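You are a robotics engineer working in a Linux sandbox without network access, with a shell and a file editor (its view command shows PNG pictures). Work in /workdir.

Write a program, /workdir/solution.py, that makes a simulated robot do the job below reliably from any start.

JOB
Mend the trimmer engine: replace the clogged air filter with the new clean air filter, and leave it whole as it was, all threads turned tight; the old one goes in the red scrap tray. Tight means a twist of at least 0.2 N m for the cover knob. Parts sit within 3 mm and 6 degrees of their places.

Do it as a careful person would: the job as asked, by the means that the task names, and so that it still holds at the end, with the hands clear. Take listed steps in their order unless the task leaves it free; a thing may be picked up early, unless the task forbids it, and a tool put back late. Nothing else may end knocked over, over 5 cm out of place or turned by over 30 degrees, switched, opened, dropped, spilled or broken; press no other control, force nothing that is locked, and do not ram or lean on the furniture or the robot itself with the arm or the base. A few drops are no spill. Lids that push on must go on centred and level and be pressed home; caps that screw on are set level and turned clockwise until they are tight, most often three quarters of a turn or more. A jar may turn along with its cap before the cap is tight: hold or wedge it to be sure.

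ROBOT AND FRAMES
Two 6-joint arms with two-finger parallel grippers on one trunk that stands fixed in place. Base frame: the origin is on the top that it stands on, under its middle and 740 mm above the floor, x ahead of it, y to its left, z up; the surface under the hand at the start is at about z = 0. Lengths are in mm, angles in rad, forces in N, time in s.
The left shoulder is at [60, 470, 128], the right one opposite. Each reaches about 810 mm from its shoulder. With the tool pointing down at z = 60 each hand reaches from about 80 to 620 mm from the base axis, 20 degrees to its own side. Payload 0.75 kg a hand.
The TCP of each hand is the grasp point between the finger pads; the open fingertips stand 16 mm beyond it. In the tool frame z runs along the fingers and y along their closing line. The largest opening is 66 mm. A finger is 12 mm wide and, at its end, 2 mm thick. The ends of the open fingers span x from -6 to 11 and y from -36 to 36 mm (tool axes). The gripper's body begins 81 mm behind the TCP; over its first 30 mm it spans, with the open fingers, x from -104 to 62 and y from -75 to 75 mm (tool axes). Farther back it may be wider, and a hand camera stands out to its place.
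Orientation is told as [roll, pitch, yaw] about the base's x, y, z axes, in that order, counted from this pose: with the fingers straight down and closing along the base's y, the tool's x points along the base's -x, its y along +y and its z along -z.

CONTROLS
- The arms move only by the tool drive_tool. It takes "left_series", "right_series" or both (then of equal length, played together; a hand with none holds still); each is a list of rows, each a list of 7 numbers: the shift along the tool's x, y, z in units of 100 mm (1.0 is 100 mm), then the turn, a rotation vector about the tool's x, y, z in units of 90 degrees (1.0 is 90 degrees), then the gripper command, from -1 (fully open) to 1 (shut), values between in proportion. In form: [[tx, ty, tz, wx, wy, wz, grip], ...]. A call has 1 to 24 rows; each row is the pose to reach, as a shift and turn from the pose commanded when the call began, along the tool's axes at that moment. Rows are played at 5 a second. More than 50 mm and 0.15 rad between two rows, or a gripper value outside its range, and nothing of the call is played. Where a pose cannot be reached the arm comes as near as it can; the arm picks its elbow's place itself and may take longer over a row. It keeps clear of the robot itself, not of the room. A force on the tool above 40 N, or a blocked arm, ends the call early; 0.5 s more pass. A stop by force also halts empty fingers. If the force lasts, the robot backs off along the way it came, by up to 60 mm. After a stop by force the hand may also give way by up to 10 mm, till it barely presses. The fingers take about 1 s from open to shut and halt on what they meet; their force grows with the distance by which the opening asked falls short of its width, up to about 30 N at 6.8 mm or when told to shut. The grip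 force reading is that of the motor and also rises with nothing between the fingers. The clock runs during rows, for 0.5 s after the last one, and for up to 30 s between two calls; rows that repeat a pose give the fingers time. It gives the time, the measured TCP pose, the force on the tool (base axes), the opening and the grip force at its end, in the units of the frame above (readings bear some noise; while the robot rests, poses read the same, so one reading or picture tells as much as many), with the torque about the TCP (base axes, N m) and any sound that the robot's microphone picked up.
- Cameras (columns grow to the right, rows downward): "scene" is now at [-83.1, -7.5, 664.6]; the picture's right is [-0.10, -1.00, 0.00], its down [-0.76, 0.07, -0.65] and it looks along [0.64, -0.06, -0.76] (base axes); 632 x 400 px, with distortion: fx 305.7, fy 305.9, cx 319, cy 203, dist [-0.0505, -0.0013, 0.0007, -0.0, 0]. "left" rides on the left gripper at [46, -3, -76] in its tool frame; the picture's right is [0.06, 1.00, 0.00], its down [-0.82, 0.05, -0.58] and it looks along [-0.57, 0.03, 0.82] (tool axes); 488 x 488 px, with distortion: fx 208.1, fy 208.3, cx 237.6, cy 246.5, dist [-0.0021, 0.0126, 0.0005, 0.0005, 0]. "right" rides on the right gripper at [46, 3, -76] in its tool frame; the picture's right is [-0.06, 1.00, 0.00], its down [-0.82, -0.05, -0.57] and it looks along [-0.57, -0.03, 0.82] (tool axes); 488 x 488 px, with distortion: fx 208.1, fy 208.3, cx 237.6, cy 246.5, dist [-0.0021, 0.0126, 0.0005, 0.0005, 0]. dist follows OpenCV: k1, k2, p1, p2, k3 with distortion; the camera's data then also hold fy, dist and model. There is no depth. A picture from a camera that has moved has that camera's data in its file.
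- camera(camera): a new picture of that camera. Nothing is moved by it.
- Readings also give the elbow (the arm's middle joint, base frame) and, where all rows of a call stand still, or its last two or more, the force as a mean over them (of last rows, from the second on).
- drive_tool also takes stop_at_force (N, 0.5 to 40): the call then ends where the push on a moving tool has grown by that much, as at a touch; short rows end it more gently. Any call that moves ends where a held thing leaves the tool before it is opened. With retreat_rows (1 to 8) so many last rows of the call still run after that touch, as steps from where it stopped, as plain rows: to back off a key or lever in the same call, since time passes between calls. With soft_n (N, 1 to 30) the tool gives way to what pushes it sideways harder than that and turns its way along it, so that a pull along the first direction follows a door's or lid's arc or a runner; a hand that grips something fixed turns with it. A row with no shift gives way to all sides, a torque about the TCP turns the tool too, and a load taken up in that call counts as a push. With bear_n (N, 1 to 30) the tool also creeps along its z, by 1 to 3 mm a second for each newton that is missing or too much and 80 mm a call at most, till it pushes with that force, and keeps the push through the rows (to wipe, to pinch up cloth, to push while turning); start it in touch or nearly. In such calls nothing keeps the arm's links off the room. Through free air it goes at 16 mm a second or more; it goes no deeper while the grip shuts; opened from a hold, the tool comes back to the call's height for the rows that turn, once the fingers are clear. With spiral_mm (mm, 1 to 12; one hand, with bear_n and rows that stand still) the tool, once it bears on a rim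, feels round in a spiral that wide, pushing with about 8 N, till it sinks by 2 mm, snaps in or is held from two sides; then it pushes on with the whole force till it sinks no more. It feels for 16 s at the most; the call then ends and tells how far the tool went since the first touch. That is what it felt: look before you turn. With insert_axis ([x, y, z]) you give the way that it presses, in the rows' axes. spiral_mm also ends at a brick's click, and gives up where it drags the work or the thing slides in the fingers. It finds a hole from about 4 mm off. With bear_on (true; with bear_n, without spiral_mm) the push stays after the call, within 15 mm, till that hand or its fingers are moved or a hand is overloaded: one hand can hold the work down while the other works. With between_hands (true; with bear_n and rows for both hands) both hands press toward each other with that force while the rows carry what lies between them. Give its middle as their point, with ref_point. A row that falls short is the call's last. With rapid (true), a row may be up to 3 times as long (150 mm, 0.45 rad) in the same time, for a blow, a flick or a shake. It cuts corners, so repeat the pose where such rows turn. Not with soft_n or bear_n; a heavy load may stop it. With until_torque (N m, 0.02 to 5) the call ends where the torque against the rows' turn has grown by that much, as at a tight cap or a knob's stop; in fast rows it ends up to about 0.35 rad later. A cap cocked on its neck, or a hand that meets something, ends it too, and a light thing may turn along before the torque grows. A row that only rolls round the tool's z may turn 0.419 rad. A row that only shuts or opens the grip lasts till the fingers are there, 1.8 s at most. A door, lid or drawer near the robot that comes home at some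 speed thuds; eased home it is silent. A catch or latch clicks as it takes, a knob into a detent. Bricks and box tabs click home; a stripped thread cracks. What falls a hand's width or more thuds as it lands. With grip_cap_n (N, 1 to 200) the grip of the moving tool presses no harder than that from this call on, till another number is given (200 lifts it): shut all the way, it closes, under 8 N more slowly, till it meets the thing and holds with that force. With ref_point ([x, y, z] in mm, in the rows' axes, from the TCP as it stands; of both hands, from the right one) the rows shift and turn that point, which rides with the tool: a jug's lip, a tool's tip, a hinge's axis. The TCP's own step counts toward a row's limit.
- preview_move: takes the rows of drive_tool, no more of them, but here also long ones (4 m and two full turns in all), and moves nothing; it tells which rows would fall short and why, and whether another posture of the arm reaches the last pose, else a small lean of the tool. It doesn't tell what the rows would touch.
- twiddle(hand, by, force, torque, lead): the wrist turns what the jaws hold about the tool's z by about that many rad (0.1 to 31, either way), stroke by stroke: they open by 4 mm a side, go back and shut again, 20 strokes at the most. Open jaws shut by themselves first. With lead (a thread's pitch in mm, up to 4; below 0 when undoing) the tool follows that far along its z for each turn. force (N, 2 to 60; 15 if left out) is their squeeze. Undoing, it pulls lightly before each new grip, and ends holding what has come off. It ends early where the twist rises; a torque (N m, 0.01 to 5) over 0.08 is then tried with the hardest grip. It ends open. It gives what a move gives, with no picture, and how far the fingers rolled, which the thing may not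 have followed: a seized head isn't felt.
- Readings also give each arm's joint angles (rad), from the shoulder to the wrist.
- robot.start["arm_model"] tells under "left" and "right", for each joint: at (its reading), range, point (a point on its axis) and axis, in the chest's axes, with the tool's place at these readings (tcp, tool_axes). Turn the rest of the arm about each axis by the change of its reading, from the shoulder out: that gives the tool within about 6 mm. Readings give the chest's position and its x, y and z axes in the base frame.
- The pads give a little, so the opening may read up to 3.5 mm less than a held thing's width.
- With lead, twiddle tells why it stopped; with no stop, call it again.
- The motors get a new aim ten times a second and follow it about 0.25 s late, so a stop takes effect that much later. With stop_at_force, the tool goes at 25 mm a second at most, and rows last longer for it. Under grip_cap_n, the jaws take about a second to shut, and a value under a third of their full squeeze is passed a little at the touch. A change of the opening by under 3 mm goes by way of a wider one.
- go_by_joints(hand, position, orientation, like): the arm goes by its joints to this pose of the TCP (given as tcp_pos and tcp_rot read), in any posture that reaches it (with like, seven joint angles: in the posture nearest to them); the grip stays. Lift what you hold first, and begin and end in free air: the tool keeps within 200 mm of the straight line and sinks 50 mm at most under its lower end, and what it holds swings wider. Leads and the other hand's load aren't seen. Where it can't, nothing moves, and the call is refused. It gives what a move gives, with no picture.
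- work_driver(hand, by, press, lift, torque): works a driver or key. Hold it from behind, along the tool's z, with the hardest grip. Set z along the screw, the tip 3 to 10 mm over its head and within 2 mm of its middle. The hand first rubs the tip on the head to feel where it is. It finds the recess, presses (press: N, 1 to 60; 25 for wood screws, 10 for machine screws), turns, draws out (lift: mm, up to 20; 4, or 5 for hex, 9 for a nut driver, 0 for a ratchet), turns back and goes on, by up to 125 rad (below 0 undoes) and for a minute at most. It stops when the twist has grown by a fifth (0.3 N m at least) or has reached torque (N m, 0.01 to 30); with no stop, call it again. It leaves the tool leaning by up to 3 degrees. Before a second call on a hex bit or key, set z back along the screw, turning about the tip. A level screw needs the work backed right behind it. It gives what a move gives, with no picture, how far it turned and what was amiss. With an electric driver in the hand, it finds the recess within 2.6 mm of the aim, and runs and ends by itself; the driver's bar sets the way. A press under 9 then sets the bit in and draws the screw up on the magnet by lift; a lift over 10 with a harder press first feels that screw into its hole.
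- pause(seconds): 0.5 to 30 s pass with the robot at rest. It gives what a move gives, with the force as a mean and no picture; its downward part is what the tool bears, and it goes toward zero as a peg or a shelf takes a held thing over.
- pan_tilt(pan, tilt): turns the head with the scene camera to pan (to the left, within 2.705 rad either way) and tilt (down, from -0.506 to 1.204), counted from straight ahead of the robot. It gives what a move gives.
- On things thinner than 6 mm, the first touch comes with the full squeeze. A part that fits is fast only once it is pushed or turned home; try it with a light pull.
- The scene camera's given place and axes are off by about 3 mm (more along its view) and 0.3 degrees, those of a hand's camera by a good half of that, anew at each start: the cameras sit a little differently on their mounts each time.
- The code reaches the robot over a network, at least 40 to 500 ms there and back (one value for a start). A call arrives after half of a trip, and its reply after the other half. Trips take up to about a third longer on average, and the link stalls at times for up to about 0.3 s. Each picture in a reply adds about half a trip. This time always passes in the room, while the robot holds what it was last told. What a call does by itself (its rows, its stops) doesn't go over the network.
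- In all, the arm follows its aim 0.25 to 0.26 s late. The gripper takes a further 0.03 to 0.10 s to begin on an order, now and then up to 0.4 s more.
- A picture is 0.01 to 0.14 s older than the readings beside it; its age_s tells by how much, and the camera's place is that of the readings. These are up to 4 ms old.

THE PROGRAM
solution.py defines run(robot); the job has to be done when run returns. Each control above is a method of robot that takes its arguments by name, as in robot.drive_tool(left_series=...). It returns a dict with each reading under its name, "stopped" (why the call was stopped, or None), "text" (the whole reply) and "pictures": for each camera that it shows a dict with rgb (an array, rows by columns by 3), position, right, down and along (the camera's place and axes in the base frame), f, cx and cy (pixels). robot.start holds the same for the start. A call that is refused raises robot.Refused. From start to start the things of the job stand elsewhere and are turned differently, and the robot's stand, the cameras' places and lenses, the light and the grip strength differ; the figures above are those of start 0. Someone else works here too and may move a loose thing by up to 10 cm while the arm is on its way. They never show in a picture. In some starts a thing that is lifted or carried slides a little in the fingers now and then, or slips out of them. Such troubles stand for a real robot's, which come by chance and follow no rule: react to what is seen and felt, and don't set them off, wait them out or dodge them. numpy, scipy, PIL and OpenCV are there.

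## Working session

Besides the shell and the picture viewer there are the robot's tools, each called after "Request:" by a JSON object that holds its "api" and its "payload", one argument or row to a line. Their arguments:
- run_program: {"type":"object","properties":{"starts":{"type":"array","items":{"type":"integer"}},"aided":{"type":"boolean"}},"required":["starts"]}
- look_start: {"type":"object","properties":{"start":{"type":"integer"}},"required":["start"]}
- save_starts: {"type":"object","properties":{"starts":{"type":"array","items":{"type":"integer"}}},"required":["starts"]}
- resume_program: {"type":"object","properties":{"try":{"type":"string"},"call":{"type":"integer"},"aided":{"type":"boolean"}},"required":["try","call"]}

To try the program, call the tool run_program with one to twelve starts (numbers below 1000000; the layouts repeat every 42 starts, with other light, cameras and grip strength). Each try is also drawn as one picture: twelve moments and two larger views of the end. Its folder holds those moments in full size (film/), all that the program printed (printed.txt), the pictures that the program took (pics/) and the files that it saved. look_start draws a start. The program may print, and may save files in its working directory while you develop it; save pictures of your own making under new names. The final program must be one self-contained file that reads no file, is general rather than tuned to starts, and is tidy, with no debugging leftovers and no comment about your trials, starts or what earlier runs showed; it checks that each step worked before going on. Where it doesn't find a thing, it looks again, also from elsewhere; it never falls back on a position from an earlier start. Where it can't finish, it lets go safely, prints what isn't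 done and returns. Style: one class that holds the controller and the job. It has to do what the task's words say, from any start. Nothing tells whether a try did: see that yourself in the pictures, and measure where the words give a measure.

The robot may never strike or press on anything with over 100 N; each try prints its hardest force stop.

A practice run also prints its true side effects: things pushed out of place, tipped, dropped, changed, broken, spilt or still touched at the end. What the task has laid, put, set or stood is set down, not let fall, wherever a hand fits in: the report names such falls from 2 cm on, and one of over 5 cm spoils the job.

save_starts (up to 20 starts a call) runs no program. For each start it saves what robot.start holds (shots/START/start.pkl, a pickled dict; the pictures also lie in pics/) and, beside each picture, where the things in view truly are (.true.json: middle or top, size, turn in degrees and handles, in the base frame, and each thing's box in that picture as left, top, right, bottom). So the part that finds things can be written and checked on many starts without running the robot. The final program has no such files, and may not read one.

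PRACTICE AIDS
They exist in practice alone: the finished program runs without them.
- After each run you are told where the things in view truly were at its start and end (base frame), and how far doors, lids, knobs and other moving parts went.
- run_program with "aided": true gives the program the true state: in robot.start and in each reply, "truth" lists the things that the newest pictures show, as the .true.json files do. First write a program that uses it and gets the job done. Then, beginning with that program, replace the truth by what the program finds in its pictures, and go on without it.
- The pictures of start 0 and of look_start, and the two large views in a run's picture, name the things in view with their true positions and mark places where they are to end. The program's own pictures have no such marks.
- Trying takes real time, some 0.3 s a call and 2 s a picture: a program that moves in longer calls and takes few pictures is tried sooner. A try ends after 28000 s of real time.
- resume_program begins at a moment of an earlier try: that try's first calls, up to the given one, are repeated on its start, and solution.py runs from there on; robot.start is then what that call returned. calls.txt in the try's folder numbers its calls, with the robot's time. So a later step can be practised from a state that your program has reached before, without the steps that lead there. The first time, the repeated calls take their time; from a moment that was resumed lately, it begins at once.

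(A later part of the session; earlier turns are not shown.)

```bash
cd /workdir; f=$(ls -d runs/* | tail -1); echo $f; sed -n '/STEP 3/,/STEP 4/p;/STEP 6/,$p' $f/printed.txt | grep -v "engine/ sup 0.00" | cut -c1-190 | head -230
```

```text
runs/017_start6
STEP 3 at n=105
[plan cover] n=105 t=197
   -> ['left', ([0.0, 0.0, -11.0], 0, [0.0, 0.0]), ([230.0, 250.0, 38.0], 180, [0.0, 0.0]), True] 0.6s
[reach_for left cover] n=105 t=197
    d106 t202 l to [252.  23. 240.] err [-0.8  0.1 -1.6] [-0.5 -0.6  0.1] F [4.8, -9.3, 5.4] w 65.6 n 16 
    p107 engine/ sup 0.86 n 322 strain 5 [0.9 0.7 2.9] [ 0.2 -0.6  0. ]
      = TE [241.0, -30.0] -97.0
    d108 t204 l to [253.  23. 192.] err [-0.7 -0.6 -7.7] [-1.   0.4 -0.1] F [5.8, -15.0, 3.8] w 65.6 n 3 
    p109 engine/ sup 0.82 n 248 strain 3 [-0.1 -0.2 -1. ] [-0.1  0.1 -0.1]
      = TE [241.0, -30.0] -97.0
    d110 t206 l to [253.  23. 192.] err [ 0.8  0.4 -0.8] [ 0.2 -0.  -0.1] F [6.1, -13.2, 2.8] w 65.6 n 1 
    p111 engine/ sup 0.82 n 257 strain 1 [ 0.2 -0.2 -0.3] [-0.  -0.1 -0. ]
      = TE [241.0, -30.0] -97.0
    d112 t209 l to [253.  23. 166.] err [1.8 0.7 0.7] [ 0.2 -0.5  0.2] F [1.7, -4.6, 3.8] w 65.6 n 6 
    d113 t210 l to [253.  23. 166.] err [0.1 1.3 1.8] [-0.1 -0.1  0.1] F [-5.7, 11.9, -3.2] w 65.6 n 1 
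    p114 engine/ sup 0.76 n 220 strain 1 [-0.2 -0.  -0.2] [ 0.1 -0.  -0.1]
      = TE [241.0, -30.0] -97.0
    d115 t212 l to [253.  23. 166.] err [ 0.6 -1.5  1.2] [ 0.4 -0.2  0.1] F [-2.7, 5.8, -0.1] w 65.6 n 1 
    p116 engine/ sup 0.76 n 220 strain 3 [ 0.2 -0.5  0.3] [-0.1 -0.1 -0.1]
      = TE [241.0, -30.0] -97.0
    d117 t214 l to [252.  23. 166.] err [-0.1  0.7 -1.2] [-0.4  0.   0.1] F [0.3, -0.6, 3.4] w 65.6 n 1 
    p118 engine/ sup 0.75 n 218 strain 2 [ 0.1 -0.5  0.1] [ 0.  -0.  -0.1]
      = TE [241.0, -30.0] -97.0
[lift_off left cover] n=119 t=216
    d120 t220 l to [252.  24. 219.] err [-0.5  1.2 -0.2] [ 0.1  0.  -0.3] F [-5.8, 11.7, -5.8] w 59.0 n 12 
    p121 cover/left sup 0.76 n 117 strain 0 [-0.4 -0.4  0.2] [-0.1  0.2  0. ]
    p121 engine/ sup 0.90 n 91 strain 0 [-0.   0.1 -0.1] [-0.  -0.   0.1]
      = cover [-1.4 -1.1 55.2] [-0.2  0.1] yaw 0.2 inhand [  0.4   0.3 -12.9] [-0.2  0.1] TE [241.0, -30.0] -97.0 T cover [248.0, 24.0, 212.0] -96.0 0 est [251.5  25.1 213. ]
[set_down cover] n=121 t=220
    d123 t227 l to [230. 250.  60.] err [-0.1  0.4  2.1] [-0.3 -0.6 -0.2] F [0.8, -0.6, 2.3] w 59.0 n 24 
    p124 cover/left sup 0.89 n 117 strain 0 [-0.1 -0.  -0.1] [ 0.2  0.1 -0.2]
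    p124 engine/ sup 0.82 n 124 strain 3 [ 0.8 -2.7 -0.6] [-0.   0.1 -0.5]
      = inhand [  0.4   0.4 -12.8] [0. 0.] TE [241.0, -30.0] -97.0 T cover [226.0, 249.0, 55.0] -179.0 1 est [230.4 250.2  56.2]
    d125 t230 l to [230. 250.  39.] err [ 0.9  0.1 -3.6] [0.2 0.3 0.4] F [0.5, 0.1, 3.5] w 59.0 n 4 
    ! 126 ["stopped in row 7 (left hand): the force on the tool changed by as much as was asked; the commanded pose now lies on the row's line"]
    d126 t232 l to [230. 250.  15.] err [ 0.4 -0.7 10.7] [0.  0.  0.5] F [-0.1, 0.6, -1.2] w 59.0 n 11 STOP
    d128 t235 l to [229. 249.  69.] err [-1.3  2.6 -2. ] [ 0.6  0.9 -0.5] F [1.2, 0.5, -4.4] w 66.1 n 5 
    p129 engine/ sup 0.81 n 118 strain 1 [ 0.1 -0.2 -0.5] [-0.   0.  -0.1]
    p129 cover/table sup 0.88 n 138 strain 0 [-0.3 -0.6  0.5] [-0.2 -0.2  0.2]
      = TE [241.0, -30.0] -97.0 T cover [226.0, 249.0, 19.0] -180.0 0 est [230.6 249.8  19.4]
STEP 4 at n=129
STEP 6 at n=182
[plan cover] n=182 t=332
   -> ['left', ([0.0, 0.0, -11.0], 0, [0.0, 0.0]), ([253.0, 23.0, 177.0], -97, [0.0, 0.0]), True] 0.1s
[reach_for left cover] n=182 t=332
    d184 t340 l to [231. 250. 102.] err [1.3 0.3 2.4] [-0.7 -0.7  0.4] F [0.1, -0.5, 3.0] w 66.0 n 22 
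    p185 engine/ sup 0.75 n 152 strain 1 [ 0.4 -0.2 -0.3] [-0.1  0.  -0.2]
    p185 cover/table sup 0.94 n 138 strain 1 [ 0.1 -1.2  0.5] [-0.2 -0.1  0.1]
      = TE [241.0, -30.0] -97.0 T cover [226.0, 249.0, 19.0] -180.0 0 est [230.5 250.5  19.6]
    d186 t342 l to [230. 251.  54.] err [-0.2 -1.2 -1.1] [ 0.1 -0.5  0. ] F [0.7, -0.8, 3.3] w 66.0 n 3 
    p187 engine/ sup 0.82 n 110 strain 3 [ 0.4 -1.3  0. ] [ 0.   0.  -0.3]
    p187 cover/table sup 0.92 n 138 strain 3 [0.7 0.5 0.4] [-0.2 -0.2 -0.2]
      = TE [241.0, -30.0] -97.0 T cover [226.0, 249.0, 19.0] -180.0 0 est [230.2 250.3  19.7]
    d188 t345 l to [230. 250.  28.] err [ 1.  -1.6 -0.4] [-0.2 -0.7 -0.4] F [1.4, 0.0, 4.2] w 66.0 n 5 
    d189 t346 l to [230. 250.  28.] err [-0.4  1.3 -1.6] [ 0.2  0.3 -0.1] F [-3.7, 5.0, 0.1] w 66.0 n 1 
    p190 engine/ sup 0.79 n 46 strain 0 [ 0.1 -0.1 -0.2] [-0.  0. -0.]
    p190 cover/table sup 0.89 n 139 strain 2 [ 0.4  0.3 -0.1] [-0.4 -0.3 -0.1]
      = TE [241.0, -30.0] -97.0 T cover [226.0, 249.0, 19.0] -180.0 0 est [230.  250.2  19.6]
    d191 t348 l to [230. 250.  28.] err [-1.3 -1.3 -0.2] [-0.2  0.1 -0.1] F [2.2, -0.6, -4.3] w 66.0 n 1 
    p192 engine/ sup 0.76 n 51 strain 1 [ 0.2 -0.5  0.3] [ 0.  -0.  -0.1]
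    p192 cover/table sup 0.89 n 126 strain 3 [ 0.4  0.5 -0.1] [-0.3 -0.3 -0.1]
      = TE [241.0, -30.0] -97.0 T cover [226.0, 249.0, 19.0] -180.0 0 est [229.8 250.2  19.6]
    d193 t350 l to [230. 250.  28.] err [ 0.  -1.3  0.6] [-0.2 -0.   0.4] F [2.1, -3.3, -4.6] w 66.0 n 1 
    p194 engine/ sup 0.73 n 54 strain 0 [ 0.2 -0.1  0.1] [ 0.   0.  -0.1]
    p194 cover/table sup 0.90 n 127 strain 3 [ 0.2  0.6 -0. ] [-0.2 -0.2 -0. ]
      = TE [241.0, -30.0] -97.0 T cover [226.0, 249.0, 19.0] -180.0 0 est [229.7 250.2  19.5]
[lift_off left cover] n=195 t=352
    d196 t355 l to [230. 249.  64.] err [ 0.   1.5 -3.1] [ 0.1  0.2 -0. ] F [0.8, 0.0, -6.3] w 59.4 n 8 
    p197 cover/left sup 0.89 n 119 strain 0 [-0.7  0.2  0.1] [-0.5 -0.4 -0.3]
    p197 engine/ sup 0.81 n 118 strain 2 [-0.  0. -1.] [-0.   0.1 -0. ]
      = inhand [ 0.9  0.6 -9.8] [-0.6  0.6] TE [241.0, -30.0] -97.0 T cover [226.0, 250.0, 52.0] 180.0 0 est [230.5 251.5  51.9]
[thread_on cover] n=197 t=355
    d199 t362 l to [254.  23. 238.] err [ 0.9 -2.  -7.9] [-1.1  0.6 -0.2] F [7.7, -17.7, 6.0] w 59.4 n 23 
    p200 cover/left sup 0.78 n 119 strain 0 [0.1 0.1 0.1] [-0.2 -0.1  0.2]
    p200 engine/ sup 0.91 n 106 strain 2 [ 0.1  1.4 -0.1] [ 0.1 -0.1  0.6]
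      = cover [ 2.2  0.2 63.3] [-0.8  1.1] yaw -0.2 inhand [ 0.8  0.5 -9.9] [-0.8  0.7] TE [241.0, -30.0] -97.0 T cover [249.0, 21.0, 220.0] -97.0 1 est [252.9  21.4 220.9]
    d201 t364 l to [254.  23. 224.] err [ 0.6  0.  -0.9] [ 0.  -0.3 -0.1] F [7.2, -16.1, 4.7] w 59.4 n 2 
    p202 cover/left sup 0.76 n 119 strain 0 [ 0.   0.2 -0.1] [ 0.2  0.  -0. ]
    p202 engine/ sup 0.92 n 104 strain 1 [ 0.2 -0.3  0.1] [ 0.  -0.1 -0. ]
      = cover [-0.1  0.9 55.9] [0.5 0.1] yaw 0.1 inhand [ 0.6  0.5 -9.8] [-0.6  0.6] TE [241.0, -30.0] -97.0 T cover [250.0, 22.0, 213.0] -97.0 0 est [254.   23.4 213.5]
    d203 t368 l to [254.  23. 198.] err [ 0.8  0.1 -0.8] [-0.1 -0.1 -0.2] F [6.6, -14.8, 3.8] w 59.4 n 7 
    p204 cover/left sup 0.75 n 119 strain 0 [-0.  -0.1  0.1] [-0.1 -0.1  0. ]
    p204 engine/ sup 0.85 n 75 strain 1 [ 0.1 -0.3  0.1] [-0.  -0.1 -0.1]
      = cover [-0.2  0.8 30.3] [0.  0.1] yaw 0.2 inhand [ 0.8  0.5 -9.9] [-0.6  0.7] TE [241.0, -30.0] -97.0 T cover [250.0, 22.0, 187.0] -96.0 0 est [253.7  23.6 187.8]
    d205 t370 l to [254.  23. 196.] err [-0.1  0.8 -0.1] [ 0.2 -0.1 -0. ] F [6.7, -15.8, 3.6] w 59.4 n 1 
    p206 cover/left sup 0.76 n 119 strain 0 [-0.   0.  -0.1] [-0.1 -0.   0. ]
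    p206 engine/ sup 0.85 n 73 strain 1 [-0.  -0.3 -0. ] [-0.1 -0.  -0. ]
      = cover [-0.8 -0.1 28.9] [ 0.  -0.2] yaw 0.0 inhand [ 0.7  0.5 -9.9] [-0.7  0.7] TE [241.0, -30.0] -97.0 T cover [250.0, 23.0, 186.0] -97.0 0 est [252.9  24.3 186.4]
    d207 t372 l to [254.  23. 195.] err [0.2 2.1 1.1] [-0.1 -0.2 -0. ] F [0.1, 0.1, -0.8] w 59.4 n 1 
    p208 cover/left sup 0.75 n 119 strain 0 [ 0. -0.  0.] [-0.  0. -0.]
    p208 engine/ sup 0.83 n 74 strain 2 [ 0.1 -0.5 -0. ] [-0.1 -0.  -0.1]
      = cover [-2.1  0.  29.2] [0.2 0.1] yaw 0.0 inhand [ 0.8  0.5 -9.9] [-0.8  0.7] TE [241.0, -30.0] -97.0 T cover [250.0, 24.0, 186.0] -97.0 0 est [253.2  25.6 186.8]
    d209 t373 l to [254.  23. 194.] err [ 0.  -0.5  2.7] [ 0.6 -0.4 -0. ] F [-3.4, 8.1, -3.4] w 59.4 n 1 
    p210 cover/left sup 0.75 n 119 strain 0 [ 0. -0.  0.] [ 0.  0. -0.]
    p210 engine/ sup 0.84 n 74 strain 2 [-0.  -0.5 -0.2] [-0.1 -0.  -0.1]
      = cover [ 0.4  0.1 29.8] [ 0.4 -0.6] yaw 0.0 inhand [ 0.8  0.5 -9.9] [-0.8  0.7] TE [241.0, -30.0] -97.0 T cover [250.0, 21.0, 186.0] -97.0 1 est [253.   22.8 187.4]
    d211 t377 l to [254.  23. 183.] err [-0.2 -0.8 -3.3] [ 0.3  0.  -0. ] F [1.3, -1.5, 1.4] w 59.4 n 10 
    p212 cover/left sup 0.74 n 119 strain 0 [-0.  -0.1  0.1] [ 0.  0. -0.]
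    p212 engine/ sup 0.81 n 68 strain 5 [ 0.3 -0.7  0.1] [-0.  -0.1 -0.1]
      = cover [ 0.7 -0.  12.7] [-0.  -0.2] yaw 0.0 inhand [  0.8   0.5 -10. ] [-0.7  0.6] TE [241.0, -30.0] -97.0 T cover [250.0, 21.0, 169.0] -96.0 0 est [252.6  22.8 170.3]
    ! 213 ["stopped in row 7 (left hand): the force on the tool changed by as much as was asked; the commanded pose now lies on the row's line"]
    d213 t380 l to [254.  23. 162.] err [-0.6  0.6  6.9] [-0.3  0.1  0.1] F [-4.4, 11.3, -4.5] w 59.4 n 8 STOP
    p214 cover/left sup 0.74 n 119 strain 0 [ 0.   0.1 -0.1] [-0.   0.1  0. ]
    p214 engine/ sup 0.81 n 63 strain 1 [ 0.1 -0.2  0.1] [ 0.  -0.1 -0.2]
      = cover [-0.4 -0.4  1.7] [-0.2  0.4] yaw 0.0 inhand [ 0.7  0.4 -9.9] [-0.8  0.5] TE [241.0, -30.0] -97.0 T cover [249.0, 23.0, 158.0] -97.0 0 est [252.2  24.2 159.3]
    d216 t385 l to [253.  24. 212.] err [ 1.5 -1.7 -1.6] [-0.4  0.1 -0.3] F [-5.0, 12.5, -6.9] w 65.7 n 5 
    p217 engine/ sup 0.78 n 252 strain 2 [ 0.   0.1 -0.5] [-0.  -0.1  0.2]
    p217 cover/engine sup 0.81 n 138 strain 1 [-0.2  0.9 -1.5] [ 0.1 -0.2  0. ]
      = cover [-0.6  0.4  0.2] [-0.1  0.2] yaw 0.1 TE [241.0, -30.0] -97.0 T cover [249.0, 23.0, 157.0] -97.0 0 est [253.1  24.4 157.8]
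STEP 7 at n=217
[start_knob ] n=217 t=385
[stroke ] n=217 t=385
   -> ['left', 0.0, np.float64(-3.65362403996233), np.float64(1.6463759600376702)] 0.0s
[plan knob] n=217 t=385
   -> ['left', ([0.0, 0.0, 1.0], 0, [0.0, 0.0]), ([253.0, 24.0, 197.0], -164, [0.0, 0.0]), True] 0.2s
[reach_for left knob] n=217 t=385
    d218 t391 l to [391. 191.  93.] err [ 0.4  0.8 -0.9] [ 0.3  0.5 -0.3] F [1.4, -0.7, 3.1] w 65.7 n 18 
    p219 knob/table sup 0.63 n 63 strain 3 [-1.4 -1.9 -0.7] [ 0.   0.3 -9.4]
      = T knob [388.0, 193.0, 10.0] 35.0 0 est [390.9 192.4   6.7]
    d220 t393 l to [391. 192.  44.] err [-0.4 -0.3 -2.5] [0.1 0.2 0.3] F [0.7, -0.8, 4.1] w 50.6 n 3 
    p221 knob/table sup 0.65 n 63 strain 3 [0.4 0.6 1.2] [ 0.2 -0.2  2.6]
      = T knob [388.0, 193.0, 10.0] 35.0 0 est [390.8 192.2   7.2]
    d222 t396 l to [391. 192.  18.] err [-0.7  1.  -2.4] [-0.3  0.4 -0.1] F [2.2, 0.7, 3.5] w 50.6 n 5 
    d223 t397 l to [391. 192.  18.] err [-0.3 -0.7 -1.8] [0.1 0.1 0. ] F [-0.9, 1.1, -2.7] w 50.6 n 1 
    p224 knob/table sup 0.66 n 62 strain 2 [ 0.3 -0.1  1.1] [ 0.1 -0.1  2.3]
      = T knob [388.0, 193.0, 10.0] 35.0 0 est [390.5 192.4   7.5]
    d225 t399 l to [391. 192.  19.] err [-0.1  0.7 -2.2] [ 0.   0.5 -0.2] F [6.3, -5.0, -2.4] w 50.6 n 1 
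    p226 knob/table sup 0.67 n 62 strain 1 [0.1 0.  0.5] [ 0.  -0.1  2. ]
      = T knob [388.0, 193.0, 10.0] 35.0 0 est [390.4 192.4   7.7]
    d227 t401 l to [390. 192.  19.] err [-0.1  1.1 -2.3] [-0.1  0.5 -0.1] F [7.8, -6.2, -3.2] w 50.6 n 1 
    p228 knob/table sup 0.66 n 62 strain 1 [-0.2 -0.2 -0.2] [-0.4  0.3  1.8]
      = T knob [388.0, 193.0, 10.0] 35.0 0 est [390.5 192.4   7.7]
[lift_off left knob] n=229 t=404
    d230 t406 l to [391. 193.  52.] err [-0.3 -0.9  0.7] [-0.1 -0.1 -0.3] F [1.1, -0.8, -6.3] w 31.3 n 8 
    p231 knob/left sup 0.90 n 43 strain 3 [-1.1  2.   0.2] [ 0.8  1.1 -1.9]
      = inhand [-2.4  0.4 -0.6] [ 1. -1.] T knob [390.0, 191.0, 46.0] 31.0 0 est [392.6 190.9  43.5]
[thread_on knob] n=231 t=406
    d233 t415 l to [253.  21. 229.] err [-0.9 -0.8 -3. ] [ 0.4 -0.9 -0. ] F [7.1, -15.8, 5.5] w 30.8 n 28 
    p234 knob/left sup 0.96 n 42 strain 1 [ 0.1 -0.1 -0.1] [-0.5 -1.2  2.7]
    p234 engine/ sup 0.75 n 161 strain 1 [ 0.2  0.3 -0.5] [0.1 0.1 0.1]
      = knob [ 0.8 -0.9 30.4] [ 0.3 -1.6] yaw 95.2 inhand [-2.2  0.3 -0.5] [0.5 0.2] TE [241.0, -30.0] -97.0 T knob [249.0, 22.0, 217.0] 156.0 2 est [251.9  22.6 216.9]
    d235 t417 l to [253.  21. 215.] err [-0.3 -1.5  0.3] [ 0.4  0.4 -0.2] F [6.9, -15.0, 5.5] w 30.8 n 2 
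    p236 knob/left sup 0.98 n 42 strain 0 [-0.   0.1 -0. ] [-0.4 -0.1  0.1]
    p236 engine/ sup 0.75 n 150 strain 2 [-0.4 -0.3 -0.4] [ 0.1  0.1 -0. ]
      = knob [ 1.6  0.  19.5] [-0.8 -0.5] yaw 92.8 inhand [-2.4  0.4 -0.4] [0.1 0.3] TE [241.0, -30.0] -97.0 T knob [249.0, 20.0, 206.0] 154.0 1 est [252.4  21.5 206. ]
    d237 t419 l to [253.  21. 214.] err [-0.2 -0.5  2.8] [0.5 0.6 0.2] F [-3.5, 8.2, -4.4] w 30.8 n 1 
    p238 knob/left sup 0.98 n 42 strain 0 [-0.  0.  0.] [-0.3 -0.1 -0. ]
    p238 engine/ sup 0.75 n 152 strain 1 [-0.1 -0.1 -0.1] [0.1 0.1 0. ]
      = knob [ 0.5 -0.1 20.8] [-0.9 -0.5] yaw 92.3 inhand [-2.4  0.4 -0.5] [-0.2  0.4] TE [241.0, -30.0] -97.0 T knob [249.0, 21.0, 207.0] 153.0 1 est [252.4  22.6 207.3]
    d239 t421 l to [253.  21. 212.] err [0.5 0.2 2.7] [ 0.1  0.3 -0.1] F [-4.0, 7.3, -3.6] w 30.8 n 2 
    p240 knob/left sup 0.99 n 42 strain 0 [-0.  0.  0.] [-0.2 -0.1 -0. ]
    p240 engine/ sup 0.75 n 148 strain 1 [-0.2 -0.2 -0.1] [ 0.1  0.1 -0. ]
      = knob [-0.3  0.5 18.7] [-0.5 -0.1] yaw 92.6 inhand [-2.4  0.4 -0.5] [-0.4  0.5] TE [241.0, -30.0] -97.0 T knob [250.0, 22.0, 205.0] 154.0 1 est [252.9  23.5 205.2]
    ! 241 ["stopped in row 6 (left hand): the force on the tool changed by as much as was asked; the commanded pose now lies on the row's line"]
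    d241 t424 l to [253.  21. 197.] err [0.1 0.1 8.3] [ 0.2  0.1 -0.2] F [2.3, -3.9, -0.4] w 30.8 n 8 STOP
    p242 knob/left sup 0.98 n 42 strain 0 [-0.  0.  0.] [-0.2 -0.1 -0. ]
    p242 engine/ sup 0.74 n 134 strain 2 [ 0.2 -0.3 -0.2] [ 0.1  0.  -0.1]
      = knob [-0.3  0.3  9.3] [-0.2 -0.3] yaw 92.7 inhand [-2.4  0.4 -0.5] [-0.5  0.5] TE [241.0, -30.0] -97.0 T knob [250.0, 22.0, 195.0] 154.0 0 est [252.6  23.5 195.8]
    s243 t429 spin -5.30 F [-3.4, 5.0, -4.9] M [-0.15, -0.16, 0.02] w 30.7 j6 -2.667 
    d244 t430 l to [254.  23. 208.] err [-0.3  0.7  0.9] [ 0.  -0.   0.3] F [-4.5, 9.1, -4.8] w 30.7 n 2 
    d245 t431 l to [254.  23. 211.] err [-0.7  0.8  1.9] [0.  0.1 0.4] F [-5.4, 11.6, -5.2] w 30.7 n 2 
    d246 t433 l to [253.  23. 223.] err [0.5 0.2 0.8] [-0.1  0.  -0.1] F [-5.8, 12.2, -6.3] w 30.7 n 2 
Trouble at 'start the knob on its thread': the knob's thread hasn't caught
[recover ] n=246 t=433
    d247 t434 l to [253.  24. 264.] err [-0.1  0.2  0. ] [-0.  -0.  -0.5] F [-6.8, 14.0, -8.1] w 30.7 n 4 
STEP 7 at n=247
[start_knob ] n=247 t=434
[stroke ] n=247 t=434
   -> ['left', 0.0, np.float64(-3.6553618817845153), np.float64(1.644638118215485)] 0.0s
[plan knob] n=247 t=434
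   -> ['left', ([0.0, -2.0, -1.0], 176, [-0.01, 0.01]), ([252.0, 23.0, 196.0], -164, [0.0, 0.0]), True] 0.0s
[thread_on knob] n=247 t=434
    d250 t446 l to [252.  21. 229.] err [ 0.7 -0.5 -4.1] [-0.2 -0.7 -0.1] F [7.5, -16.4, 4.7] w 30.7 n 46 
    p251 knob/left sup 0.97 n 42 strain 0 [ 0.1 -0.3  0. ] [-0.2  0.2  0.1]
    p251 engine/ sup 0.75 n 156 strain 0 [-0.2 -0.   0.2] [0.  0.  0.1]
      = knob [ 0.9  0.9 28.9] [0.5 0.4] yaw 95.2 inhand [-2.2  0.4 -0.5] [-0.7  0.4] TE [241.0, -30.0] -97.0 T knob [250.0, 21.0, 215.0] 156.0 1 est [252.8  22.6 215.3]
    d252 t449 l to [252.  21. 215.] err [ 1.5  0.1 -0.2] [ 0.2  0.  -0.3] F [8.2, -15.3, 5.9] w 30.7 n 2 
    p253 knob/left sup 0.98 n 42 strain 0 [-0.   0.1 -0. ] [-0.1  0.  -0.1]
    p253 engine/ sup 0.75 n 143 strain 0 [ 0.   0.1 -0.1] [ 0.1  0.  -0. ]
      = knob [-0.4  1.4 18.8] [-0.2 -0.1] yaw 95.3 inhand [-2.2  0.4 -0.5] [-0.9  0.3] TE [241.0, -30.0] -97.0 T knob [251.0, 22.0, 205.0] 156.0 0 est [253.5  23.6 205.3]
    d254 t451 l to [252.  21. 214.] err [ 0.3  0.8 -0.8] [ 0.2 -0.2 -0.2] F [3.5, -5.9, 2.8] w 30.7 n 1 
    p255 knob/left sup 0.98 n 42 strain 0 [-0.  0.  0.] [-0.1 -0.  -0. ]
    p255 engine/ sup 0.76 n 143 strain 1 [-0.   0.3 -0.1] [ 0.1  0.  -0. ]
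      = knob [-0.9  0.2 17.3] [ 0.1 -0.2] yaw 95.3 inhand [-2.2  0.4 -0.5] [-1.   0.3] TE [241.0, -30.0] -97.0 T knob [249.0, 23.0, 203.0] 156.0 0 est [252.4  24.3 203.7]
    d256 t453 l to [252.  21. 212.] err [0.1 0.9 1. ] [ 0.2 -0.1 -0.2] F [-1.6, 4.5, -0.7] w 30.7 n 1 
    p257 knob/left sup 0.99 n 42 strain 0 [-0.  0. -0.] [-0.1 -0.  -0. ]
    p257 engine/ sup 0.76 n 143 strain 1 [-0.   0.1 -0.1] [ 0.1  0.  -0. ]
      = knob [-1. -0. 17.] [ 0.  -0.2] yaw 95.3 inhand [-2.2  0.4 -0.5] [-1.   0.3] TE [241.0, -30.0] -97.0 T knob [249.0, 23.0, 203.0] 156.0 0 est [252.2  24.4 203.5]
    d258 t454 l to [252.  21. 211.] err [-0.7 -0.9 -0.6] [-0.1  0.4  0.4] F [2.2, -4.8, 3.1] w 30.7 n 1 
    p259 knob/left sup 0.98 n 42 strain 0 [-0. -0.  0.] [-0.1 -0.  -0. ]
    p259 engine/ sup 0.74 n 140 strain 1 [-0.1  0.2 -0. ] [ 0.1  0.  -0. ]
      = knob [ 1.  -0.6 14.4] [-0.4  0.1] yaw 94.8 inhand [-2.2  0.4 -0.5] [-1.1  0.4] TE [241.0, -30.0] -97.0 T knob [248.0, 21.0, 200.0] 156.0 0 est [251.4  22.5 200.8]
    d260 t457 l to [252.  21. 210.] err [-0.3  0.6  1.3] [-0.1  0.   0.2] F [-5.1, 12.4, -5.9] w 30.7 n 1 
    p261 knob/left sup 0.99 n 42 strain 0 [-0. -0.  0.] [-0. -0.  0.]
    p261 engine/ sup 0.74 n 141 strain 3 [ 0.2 -0.6  0. ] [-0.   0.  -0.1]
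      = knob [-0.6 -0.2 15.3] [-0.1  0.1] yaw 95.0 inhand [-2.2  0.4 -0.5] [-1.1  0.4] TE [241.0, -30.0] -97.0 T knob [250.0, 23.0, 201.0] 156.0 0 est [251.8  24.  201.7]
    d262 t458 l to [252.  21. 209.] err [ 1.2  0.1 -0.4] [ 0.1  0.2 -0.3] F [1.3, -2.0, 2.9] w 30.7 n 1 
    p263 knob/left sup 0.99 n 42 strain 0 [-0.  0. -0.] [-0. -0. -0.]
    p263 engine/ sup 0.73 n 140 strain 1 [ 0.1  0.1 -0. ] [ 0.1  0.  -0. ]
      = knob [-0.3  1.2 13.1] [-0.2 -0.1] yaw 95.5 inhand [-2.3  0.4 -0.5] [-1.2  0.4] TE [241.0, -30.0] -97.0 T knob [250.0, 22.0, 199.0] 157.0 0 est [253.1  23.6 199.5]
    d264 t461 l to [252.  21. 209.] err [ 0.6 -0.  -0.3] [ 0.  -0.3 -0.2] F [-5.9, 12.9, -5.2] w 30.7 n 1 
    p265 knob/left sup 0.98 n 42 strain 0 [-0. -0.  0.] [-0. -0. -0.]
    p265 engine/ sup 0.74 n 137 strain 0 [-0.   0.  -0.1] [ 0.  0. -0.]
      = knob [-0.   0.6 12.7] [ 0.3 -0.1] yaw 95.3 inhand [-2.2  0.4 -0.6] [-1.2  0.4] TE [241.0, -30.0] -97.0 T knob [250.0, 22.0, 199.0] 156.0 1 est [252.5  23.4 199.2]
    ! 266 ["stopped in row 3 (left hand): the force on the tool changed by as much as was asked; the commanded pose now lies on the row's line"]
    d266 t463 l to [252.  21. 197.] err [0.2 0.2 5.2] [-0.2 -0.7  0.1] F [-3.7, 8.4, -4.8] w 30.8 n 5 STOP
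    p267 knob/left sup 0.98 n 42 strain 0 [-0.   0.1 -0.2] [-0.4 -0.1  0.1]
    p267 engine/ sup 0.73 n 132 strain 0 [ 0.2  0.1 -0.1] [0.1 0.  0. ]
      = knob [-0.5  0.1  6.1] [0.4 0.1] yaw 95.1 inhand [-2.4  0.4 -0.4] [-1.6  0.5] TE [241.0, -30.0] -97.0 T knob [249.0, 23.0, 192.0] 156.0 0 est [252.   23.9 192.5]
    s268 t468 spin -5.30 F [0.2, 0.2, -2.1] M [0.03, -0.07, 0.02] w 30.7 j6 -2.627 
    d269 t469 l to [254.  21. 207.] err [-0.5  0.   2.5] [0.  0.1 0.2] F [-4.7, 11.0, -4.7] w 30.7 n 2 
    d270 t470 l to [254.  21. 211.] err [-0.5  0.2  2.9] [-0.1  0.2 -0.1] F [-6.6, 12.5, -5.7] w 30.7 n 1 
    d271 t471 l to [253.  22. 224.] err [-0.   0.4  1.4] [ 0.1 -0.  -0.1] F [-5.8, 13.0, -5.9] w 30.7 n 1 
Trouble at 'start the knob on its thread': the knob's thread hasn't caught
[recover ] n=271 t=471
    d272 t473 l to [253.  22. 265.] err [ 0.3 -0.1  1.3] [-0.2  0.2  0.2] F [-6.7, 13.6, -7.7] w 30.7 n 4 
STEP 7 at n=272
[start_knob ] n=272 t=473
[stroke ] n=272 t=473
   -> ['left', 0.0, np.float64(-3.654460441392677), np.float64(1.6455395586073234)] 0.0s
[plan knob] n=272 t=473
   -> ['left', ([0.0, -2.0, -0.0], 127, [-0.01, 0.03]), ([252.0, 23.0, 196.0], -164, [0.0, 0.0]), True] 0.0s
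[thread_on knob] n=272 t=473
    d275 t485 l to [252.  21. 229.] err [-0.4 -1.3 -3.6] [-0.2 -0.4  0.1] F [6.3, -16.5, 5.9] w 30.7 n 46 
    p276 knob/left sup 0.98 n 42 strain 0 [-0.  0.  0.] [-0.2 -0.1 -0.1]
    p276 engine/ sup 0.76 n 155 strain 0 [ 0.   0.3 -0. ] [0.  0.1 0.1]
      = knob [ 1.2 -0.5 29.5] [0.2 0.1] yaw 94.9 inhand [-2.4  0.4 -0.4] [-1.8  0.7] TE [241.0, -30.0] -97.0 T knob [249.0, 21.0, 215.0] 156.0 0 est [251.5  22.1 216. ]
    d277 t488 l to [252.  21. 215.] err [-0.4 -0.7  0. ] [0.  0.1 0.1] F [6.9, -16.7, 5.6] w 30.7 n 2 
    p278 knob/left sup 0.99 n 42 strain 0 [-0.  0.  0.] [-0.2 -0.  -0. ]
    p278 engine/ sup 0.75 n 143 strain 3 [-0.1 -0.8 -0. ] [-0.1  0.1 -0.1]
```

```bash
cd /workdir; sed -n '/p278 engine/,$p' runs/017_start6/printed.txt | grep -v " p[0-9]* \(engine\|knob/left\)" | cut -c1-170 | sed 's/TE \[[^]]*\] [-0-9.]*//' | head -130 | tail -112; sed -n '/STEP 1/,/STEP 2/p' runs/017_start6/printed.txt | grep -v " p[0-9]* engine" | cut -c1-150 | sed -n '12,50p'
```

```text
      = knob [ 0.7  0.1 19.1] [-0.3 -0.1] yaw 95.2 inhand [-2.4  0.4 -0.4] [-2.   0.7]  T knob [250.0, 21.0, 205.0] 156.0 0 est [251.9  22.3 205.6]
    d279 t490 l to [252.  21. 214.] err [1.3 1.6 0.9] [ 0.3 -0.2 -0.3] F [6.2, -14.9, 4.1] w 30.7 n 1 
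      = knob [-1.9  0.9 18.9] [ 0.1 -0.1] yaw 95.7 inhand [-2.4  0.4 -0.5] [-2.   0.6]  T knob [250.0, 24.0, 205.0] 157.0 1 est [253.1  24.8 205.3]
    d281 t492 l to [252.  21. 212.] err [0.9 0.7 1. ] [ 0.1  0.2 -0.3] F [2.3, -5.0, 3.8] w 30.7 n 1 
      = knob [-0.7  0.8 17. ] [-0.3 -0.1] yaw 95.3 inhand [-2.4  0.4 -0.5] [-2.1  0.5]  T knob [250.0, 22.0, 203.0] 156.0 0 est [252.8  23.7 203.4]
    d283 t494 l to [252.  21. 211.] err [0.7 1.1 2.7] [ 0.  -0.1  0.3] F [-5.0, 12.1, -5.7] w 30.7 n 1 
      = knob [-1.1  0.7 17.7] [-0.  -0.1] yaw 94.9 inhand [-2.4  0.4 -0.5] [-2.2  0.6]  T knob [250.0, 23.0, 204.0] 156.0 0 est [252.7  24.2 204.2]
    d285 t496 l to [252.  21. 210.] err [-0.7 -1.2 -1.1] [0.2 0.1 0.2] F [2.9, -6.0, 4.7] w 30.7 n 1 
      = knob [ 1.3 -0.5 12.9] [-0.1 -0.2] yaw 95.0 inhand [-2.4  0.4 -0.5] [-2.3  0.6]  T knob [249.0, 21.0, 199.0] 156.0 0 est [251.3  21.9 199.3]
    d287 t498 l to [252.  21. 209.] err [-1.3 -0.4  0.4] [-0.2  0.1  0. ] F [-5.6, 11.3, -6.2] w 30.7 n 1 
      = knob [ 0.5 -1.3 14.1] [-0.1  0.2] yaw 95.2 inhand [-2.5  0.4 -0.5] [-2.3  0.7]  T knob [248.0, 22.0, 201.0] 156.0 1 est [250.5  22.7 200.5]
    d289 t500 l to [252.  21. 209.] err [-0.3 -1.   1. ] [0.  0.2 0. ] F [-1.0, 1.7, 1.4] w 30.7 n 1 
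      = knob [ 0.9 -0.1 14. ] [-0.2 -0. ] yaw 95.2 inhand [-2.4  0.4 -0.5] [-2.3  0.7]  T knob [250.0, 21.0, 200.0] 156.0 0 est [251.6  22.1 200.5]
    d291 t502 l to [252.  21. 209.] err [ 1.4 -0.4 -0.3] [0.4 0.1 0.2] F [5.0, -11.4, 4.8] w 30.7 n 1 
      = knob [ 0.3  1.5 12.6] [-0.1 -0.4] yaw 95.0 inhand [-2.4  0.5 -0.5] [-2.4  0.7]  T knob [251.0, 22.0, 198.0] 156.0 1 est [253.2  22.7 199.1]
    d293 t505 l to [252.  21. 197.] err [0.5 0.3 5.5] [ 0.4  0.5 -0. ] F [6.5, -11.7, 9.2] w 30.8 n 5 
      = knob [-0.4  0.3  6.4] [-0.6 -0.2] yaw 95.2 inhand [-2.6  0.4 -0.5] [-2.4  0.6]  T knob [249.0, 22.0, 192.0] 156.0 0 est [252.2  23.5 192.9]
    s295 t510 spin -5.30 F [2.1, -4.1, -0.7] M [0.27, 0.03, 0.06] w 30.8 j6 -2.615 
    d296 t511 l to [254.  22. 204.] err [-0.  -0.  -3.4] [ 0.1 -0.2  0.1] F [-4.9, 9.9, -12.1] w 30.8 n 2 
STEP 8 at n=297
[stroke ] n=297 t=512
   -> ['left', 0.0, np.float64(-3.6491126979717903), np.float64(1.65088730202821)] 0.0s
    s298 t516 spin 5.30 F [-2.7, 7.1, -2.8] M [-0.12, 0.04, -0.01] w 49.3 j6 2.67 
    p299 knob/engine sup 0.94 n 62 strain 1 [-0.3  0.2 -0.7] [-0.1 -0.1 -5.2]
      = knob [-0.3  0.2  5.3] [-0.1 -0.1] yaw -5.2  T knob [249.0, 22.0, 191.0] -147.0 0 est [251.8  23.3 191.8]
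    d300 t518 l to [252.  23. 203.] err [ 0.6 -1.3 -0.5] [ 0.1  0.3 -0.1] F [2.8, -6.0, -1.0] w 49.3 n 1 
    s302 t524 spin -5.30 F [5.0, -9.1, -0.3] M [0.17, 0.08, 0.07] w 32.0 j6 -2.609 
    s304 t529 spin 5.30 F [2.8, -6.7, 0.7] M [0.23, 0.06, -0.02] w 50.0 j6 2.669 
    p305 knob/engine sup 0.91 n 62 strain 2 [-0.3  0.3 -1.1] [ 0.4 -0.1  5.4]
      = knob [-0.3  0.3  4.3] [ 0.4 -0.1] yaw 5.4  T knob [249.0, 22.0, 190.0] -91.0 0 est [252.3  23.3 190.7]
    d306 t531 l to [252.  23. 202.] err [-0.4 -0.6  1.7] [ 0.2  0.2 -0.4] F [1.8, -3.8, 3.3] w 50.0 n 1 
    s308 t537 spin -5.30 F [1.3, -3.6, 3.3] M [-0.01, 0.1, 0.04] w 32.8 j6 -2.615 
    s310 t543 spin 5.30 F [1.3, -3.1, 2.2] M [0.12, 0.09, -0.03] w 50.0 j6 2.677 
    p311 knob/engine sup 0.90 n 63 strain 2 [-0.4  0.1 -0.9] [0.9 0.2 5.8]
      = knob [-0.4  0.1  3.4] [0.9 0.2] yaw 5.8  T knob [249.0, 22.0, 189.0] -34.0 0 est [251.9  23.4 189.8]
    d312 t545 l to [252.  23. 201.] err [-0.5  0.3  1. ] [-0.2  0.1 -0.1] F [-5.3, 9.3, -4.1] w 50.0 n 1 
    s314 t552 spin -5.30 F [-2.2, 3.1, -0.1] M [-0.09, -0.03, 0.02] w 30.9 j6 -2.628 
    s316 t557 spin 5.30 F [-0.7, 1.5, -0.7] M [-0.13, -0.04, 0.01] w 49.4 j6 2.663 
    p317 knob/engine sup 0.94 n 64 strain 1 [-0.5  0.3 -1. ] [0.1 0.2 2.8]
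      = knob [-0.5  0.3  2.4] [0.1 0.2] yaw 2.8  T knob [249.0, 22.0, 189.0] 30.0 0 est [252.2  23.4 188.9]
    d318 t559 l to [252.  23. 200.] err [ 0.8 -1.2  1.6] [ 0.   0.3 -0.3] F [4.5, -10.3, 2.3] w 49.4 n 1 
    s320 t565 spin -5.30 F [2.9, -5.9, 0.7] M [0.05, 0.17, 0.06] w 31.2 j6 -2.613 
    s322 t570 spin 5.30 F [-0.2, 1.5, -2.8] M [-0.13, -0.11, 0.02] w 50.4 j6 2.67 
    p323 knob/engine sup 0.92 n 61 strain 0 [-0.5  0.2 -0.8] [-0.   0.2  1.1]
      = knob [-0.5  0.2  1.6] [-0.   0.2] yaw 1.1  T knob [249.0, 22.0, 188.0] 85.0 0 est [252.2  23.5 188.1]
    s325 t576 spin -5.30 F [-0.2, 3.6, -3.6] M [-0.19, -0.01, 0.05] w 32.9 j6 -2.616 
    s327 t581 spin 5.30 F [1.0, -1.5, -1.5] M [-0.23, -0.05, 0.01] w 50.0 j6 2.669 
    p328 knob/engine sup 0.89 n 62 strain 1 [-0.5  0.2 -1.2] [0.2 0.3 3.4]
      = knob [-0.5  0.2  0.4] [0.2 0.3] yaw 3.4  T knob [249.0, 22.0, 187.0] 143.0 0 est [252.2  23.2 186.9]
    d329 t583 l to [252.  23. 198.] err [-1.2  1.   1.4] [ 0.2  0.  -0.2] F [1.0, -3.0, 3.5] w 50.0 n 1 
    s331 t591 spin -5.30 F [-1.3, 4.0, 0.7] M [-0.3, -0.15, 0.05] w 30.7 j6 -2.613 
    s333 t596 spin 5.30 F [1.9, -4.6, 3.8] M [0.14, 0.1, 0.01] w 49.8 j6 2.665 
    p334 knob/engine sup 0.92 n 62 strain 1 [-0.6  0.1 -0.9] [0.2 0.6 3.4]
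      = knob [-0.6  0.1 -0.5] [0.2 0.6] yaw 3.4  T knob [249.0, 22.0, 186.0] -149.0 0 est [251.8  23.5 186. ]
    ! 336 ['stopped in row 7 (left hand): the torque grew by the amount asked; the commanded pose is now the measured one']
    s336 t601 spin -5.30 F [2.7, -5.3, 3.9] M [0.26, 0.15, -0.22] w 30.7 j6 1.559 STOP
    p337 knob/engine sup 0.75 n 41 strain 1 [-0.5  0.6  0. ] [ 0.4  0.4 -2.4]
      = knob [-0.5  0.6 -0.4] [0.4 0.5] yaw -2.4  T knob [249.0, 22.0, 186.0] 137.0 0 est [252.8  23.5 186. ]
    s338 t603 spin -0.05 F [-0.5, -0.7, -1.7] M [0.0, -0.08, 0.22] w 30.8 j6 1.564 
    s339 t604 spin -0.05 F [1.6, -2.7, 2.6] M [0.27, -0.01, 0.35] w 30.8 j6 1.529 
    s340 t605 spin -0.05 F [-1.7, -0.6, 1.4] M [-0.05, 0.07, 0.38] w 30.8 j6 1.484 
    p341 knob/engine sup 0.77 n 42 strain 0 [ 0.   0.  -0.4] [ 0.   0.  -2.3]
      = knob [-0.5  0.7 -0.9] [0.4 0.5] yaw -4.6  T knob [249.0, 22.0, 186.0] 135.0 0 est [253.   23.5 185.6]
    s342 t607 spin -0.05 F [-1.3, -0.8, 3.9] M [-0.02, -0.08, 0.4] w 30.9 j6 1.433 
    s343 t608 spin -0.05 F [-1.4, 2.3, -1.2] M [-0.11, -0.13, 0.4] w 31.1 j6 1.384 
    s344 t609 spin -0.05 F [-1.2, 0.2, 1.6] M [-0.16, -0.03, 0.38] w 31.7 j6 1.33 
    p345 knob/engine sup 0.79 n 48 strain 0 [ 0.1 -0.1  0.3] [-0.4  0.  -2. ]
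      = knob [-0.4  0.5 -0.6] [0.  0.5] yaw -6.6  T knob [249.0, 22.0, 186.0] 133.0 0 est [253.   23.4 185.9]
    s346 t612 spin -0.05 F [1.5, -8.0, 8.7] M [0.14, 0.05, 0.37] w 31.5 j6 1.281 
    s347 t613 spin -0.05 F [-0.4, -3.3, 7.4] M [-0.14, -0.05, 0.1] w 31.5 j6 1.213 
    s348 t614 spin -0.05 F [-4.0, 3.7, -1.1] M [-0.21, -0.12, 0.46] w 31.0 j6 1.196 
    p349 knob/engine sup 0.80 n 47 strain 0 [ 0.2 -0.  -0. ] [ 0.1 -0.4 -1.5]
      = knob [-0.3  0.5 -0.6] [0.1 0.1] yaw -8.1  T knob [249.0, 22.0, 186.0] 132.0 0 est [253.   23.2 185.9]
    s350 t616 spin -0.05 F [-1.0, -4.8, 5.8] M [-0.14, -0.02, 0.56] w 31.0 j6 1.148 
    s351 t617 spin -0.05 F [-4.4, 3.5, 1.2] M [-0.2, 0.0, 0.59] w 31.0 j6 1.103 
    s352 t618 spin -0.05 F [-3.3, 4.2, 1.6] M [-0.19, 0.01, 0.31] w 31.2 j6 1.031 
    p353 knob/engine sup 0.77 n 49 strain 1 [0.2 0.3 0.3] [-0.3  0.1 -4.5]
      = knob [-0.1  0.8 -0.3] [-0.2  0.3] yaw -12.5  T knob [250.0, 22.0, 186.0] 126.0 0 est [253.4  23.  186.2]
    s354 t620 spin -0.05 F [-1.4, 1.5, 6.7] M [-0.15, -0.05, 0.25] w 29.8 j6 0.969 
    s355 t621 spin -0.05 F [-6.8, 11.0, -0.1] M [-0.23, -0.05, 0.26] w 29.5 j6 0.92 
    s356 t622 spin -0.05 F [-7.7, 15.0, -2.6] M [-0.22, -0.04, 0.26] w 29.2 j6 0.869 
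    p357 knob/engine sup 0.75 n 46 strain 4 [-1.   1.6  0.5] [ 0.3  0.8 -1.8]
      = knob [-0.7  2.6  0.2] [0.1 1.1] yaw -14.3  T knob [253.0, 23.0, 186.0] 125.0 0 est [255.5  23.6 186.7]
    s358 t624 spin -0.05 F [-9.3, 19.6, -7.2] M [-0.25, 0.06, 0.31] w 28.9 j6 0.822 
    s359 t626 spin -0.05 F [-2.6, 6.7, 3.2] M [0.06, 0.07, 0.33] w 29.2 j6 0.773 
    s360 t627 spin -0.05 F [-3.2, 7.9, 2.6] M [0.0, 0.09, 0.32] w 29.1 j6 0.733 
    s362 t628 spin -0.05 F [-2.5, 6.2, 5.4] M [0.03, 0.15, 0.4] w 29.1 j6 0.684 
    s363 t630 spin -0.05 F [-0.2, 3.9, 6.5] M [-0.09, 0.11, 0.41] w 28.7 j6 0.632 
    s364 t631 spin -0.05 F [-0.1, 2.8, 6.4] M [0.11, 0.17, 0.49] w 28.1 j6 0.593 
    s366 t633 spin -0.05 F [-7.3, 18.1, -5.6] M [-0.22, -0.08, 0.62] w 28.1 j6 0.56 
    s367 t634 spin -0.05 F [-3.3, 13.9, 2.0] M [0.16, 0.19, 0.09] w 25.1 j6 0.449 
    s368 t636 spin -0.05 F [-6.2, 16.7, -1.2] M [-0.12, -0.11, 0.12] w 23.7 j6 0.405 
    d371 t639 l to [251.  25. 227.] err [-0.2 -2.   0.3] [ 0.5 -0.4  0.8] F [-6.3, 12.1, -6.2] w 49.6 n 3 
    d373 t645 l to [260. 423. 310.] err [ 0.8  1.4 -4. ] [1.5 0.4 0.7] F [5.4, -1.0, 3.3] w 49.6 n 19 
END t 644.9 calls 373 offsets [ 22.  10.   2. -41. -34.  13.] [-0.7 -0.5  2.2] [ -5.   4.   2. -19.  -1.  29.] [-0.2  0.2 -0. ]
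    d18 t33 l to [252.  23. 197.] err [ 0.2 -0.4 -0.7] [-0.2 -0.2 -0.2] F [6.7, -14.8, 3.8] w 50.1 n 6 
    p19 knob/engine sup 0.93 n 62 strain 6 [ 0.  -0.5 -0.4] [ 0.4  0.3 10.9]
      = knob [ 0.  -0.5 -0.4] [0.5 0.2] yaw 10.9 TE [241.0, -30.0] -97.0 T knob [249.0, 22.0, 186.0] -97.0 0 est [251.8  22.9 185.8]
    s21 t39 spin 5.30 F [5.4, -11.5, 0.6] M [0.12, -0.1, -0.02] w 30.9 j6 2.662 
    d22 t41 l to [252.  23. 200.] err [-0.  -0.1 -3.5] [-0.   0.  -0.2] F [-3.4, 9.3, -7.4] w 30.9 n 2 
    s24 t46 spin -5.30 F [-0.2, 1.4, -0.4] M [0.05, 0.04, 0.0] w 49.8 j6 -2.621 
    p25 knob/engine sup 0.92 n 62 strain 1 [ 0.  -0.4  0.7] [-0.1 -0.2 -5.1]
      = knob [ 0.  -0.4  0.4] [-0.1 -0.2] yaw -5.1 TE [241.0, -30.0] -97.0 T knob [249.0, 22.0, 187.0] -158.0 0 est [251.6  22.8 186.6]
    d26 t48 l to [252.  23. 198.] err [-0.3 -0.6  2.9] [-0.4  0.2  0.3] F [2.9, -5.1, 4.4] w 49.8 n 1 
    s28 t54 spin 5.30 F [2.9, -7.7, 11.7] M [0.22, 0.12, -0.04] w 31.0 j6 2.653 
    d29 t55 l to [252.  22. 204.] err [-0.  -0.  -3.4] [-0.2 -0.5 -0.1] F [-5.0, 9.6, -12.7] w 31.3 n 2 
    s31 t60 spin -5.30 F [-0.3, -0.4, -0.5] M [-0.02, -0.08, 0.03] w 49.8 j6 -2.628 
    p32 knob/engine sup 0.94 n 61 strain 0 [ 0.2 -0.3  0.9] [ 0.1  0.4 -1. ]
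      = knob [ 0.2 -0.3  1.2] [0.1 0.4] yaw -1.0 TE [241.0, -30.0] -97.0 T knob [249.0, 22.0, 188.0] 150.0 0 est [252.   22.3 187.4]
    d33 t63 l to [252.  22. 198.] err [ 1.1 -0.4  0.7] [-0.1  0.2  0.4] F [5.6, -14.4, 3.9] w 49.8 n 2 
    s35 t68 spin 5.30 F [1.3, -4.7, -1.5] M [0.08, 0.09, -0.06] w 32.6 j6 2.649 
    d36 t70 l to [252.  22. 202.] err [-0.1 -0.  -3.4] [ 0.  -0.2 -0. ] F [-4.9, 10.8, -7.8] w 32.6 n 2 
    s38 t75 spin -5.30 F [-4.2, 7.1, -4.4] M [-0.17, -0.12, 0.0] w 50.3 j6 -2.634 
    p39 knob/engine sup 0.95 n 61 strain 5 [-0.  -0.3  0.7] [0.3 0.5 9.9]
      = knob [-0.  -0.3  1.9] [0.4 0.5] yaw 9.9 TE [241.0, -30.0] -97.0 T knob [249.0, 22.0, 189.0] 94.0 0 est [251.9  22.9 188.1]
    d40 t77 l to [252.  23. 199.] err [ 0.4 -0.3  1.9] [-0.1  0.2  0.1] F [2.5, -6.5, 3.2] w 50.3 n 2 
    s42 t82 spin 5.30 F [-0.5, 0.2, 0.9] M [0.24, 0.19, -0.08] w 32.4 j6 2.665 
    d43 t84 l to [252.  21. 205.] err [ 0.1 -0.  -3.4] [-0.2 -0.2 -0.3] F [-5.7, 11.3, -14.7] w 32.4 n 2 
    s45 t89 spin -5.30 F [-1.1, 3.5, -1.2] M [-0.04, 0.03, -0.01] w 50.4 j6 -2.623 
    p46 knob/engine sup 0.93 n 62 strain 3 [-0.1 -0.4  1.1] [-0.   0.1  7.2]
      = knob [-0.1 -0.4  3. ] [-0.   0.1] yaw 7.2 TE [241.0, -30.0] -97.0 T knob [249.0, 22.0, 189.0] 34.0 0 est [251.7  23.2 189.2]
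    d47 t91 l to [252.  23. 200.] err [ 1.1 -1.5  2.1] [-0.1  0.5  0.2] F [4.9, -9.3, 2.1] w 50.4 n 2 
    s49 t97 spin 5.30 F [2.4, -8.1, -0.1] M [0.24, 0.01, -0.01] w 30.6 j6 2.658 
    d50 t98 l to [252.  21. 205.] err [-0.  -0.1 -3.4] [-0.3 -0.4 -0.2] F [-4.5, 9.9, -9.9] w 30.5 n 2 
    s52 t104 spin -5.30 F [-3.0, 6.3, -3.8] M [-0.18, -0.01, 0.0] w 49.6 j6 -2.63 
    p53 knob/engine sup 0.94 n 62 strain 2 [ 0.  -0.4  0.8] [-0.1 -0.2 -5.2]
      = knob [ 0.  -0.4  3.7] [-0.1 -0.2] yaw -5.2 TE [241.0, -30.0] -97.0 T knob [249.0, 22.0, 190.0] -23.0 0 est [251.6  23.  189.9]
    d54 t106 l to [252.  23. 201.] err [ 1.5 -1.  -1.2] [-0.2  0.3  0.2] F [7.5, -15.1, 4.8] w 49.6 n 2 
    s56 t111 spin 5.30 F [6.3, -13.9, 2.3] M [0.19, 0.08, -0.07] w 31.4 j6 2.651 
    d57 t113 l to [252.  23. 205.] err [ 0.   0.  -3.4] [-0.1  0.  -0.2] F [-4.3, 8.3, -7.5] w 31.4 n 2 
    s59 t118 spin -5.30 F [1.0, -2.5, 0.5] M [0.09, 0.02, 0.01] w 49.6 j6 -2.634 
    p60 knob/engine sup 0.92 n 62 strain 2 [ 0.  -0.4  0.8] [0.3 0.1 5.9]
      = knob [ 0.  -0.4  4.6] [0.3 0.1] yaw 5.9 TE [241.0, -30.0] -97.0 T knob [249.0, 22.0, 191.0] -79.0 0 est [251.9  23.1 190.8]
    d61 t120 l to [252.  23. 202.] err [0.3 0.1 4.1] [-0.2  0.2 -0. ] F [-1.8, 3.5, -0.4] w 49.6 n 2 
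```

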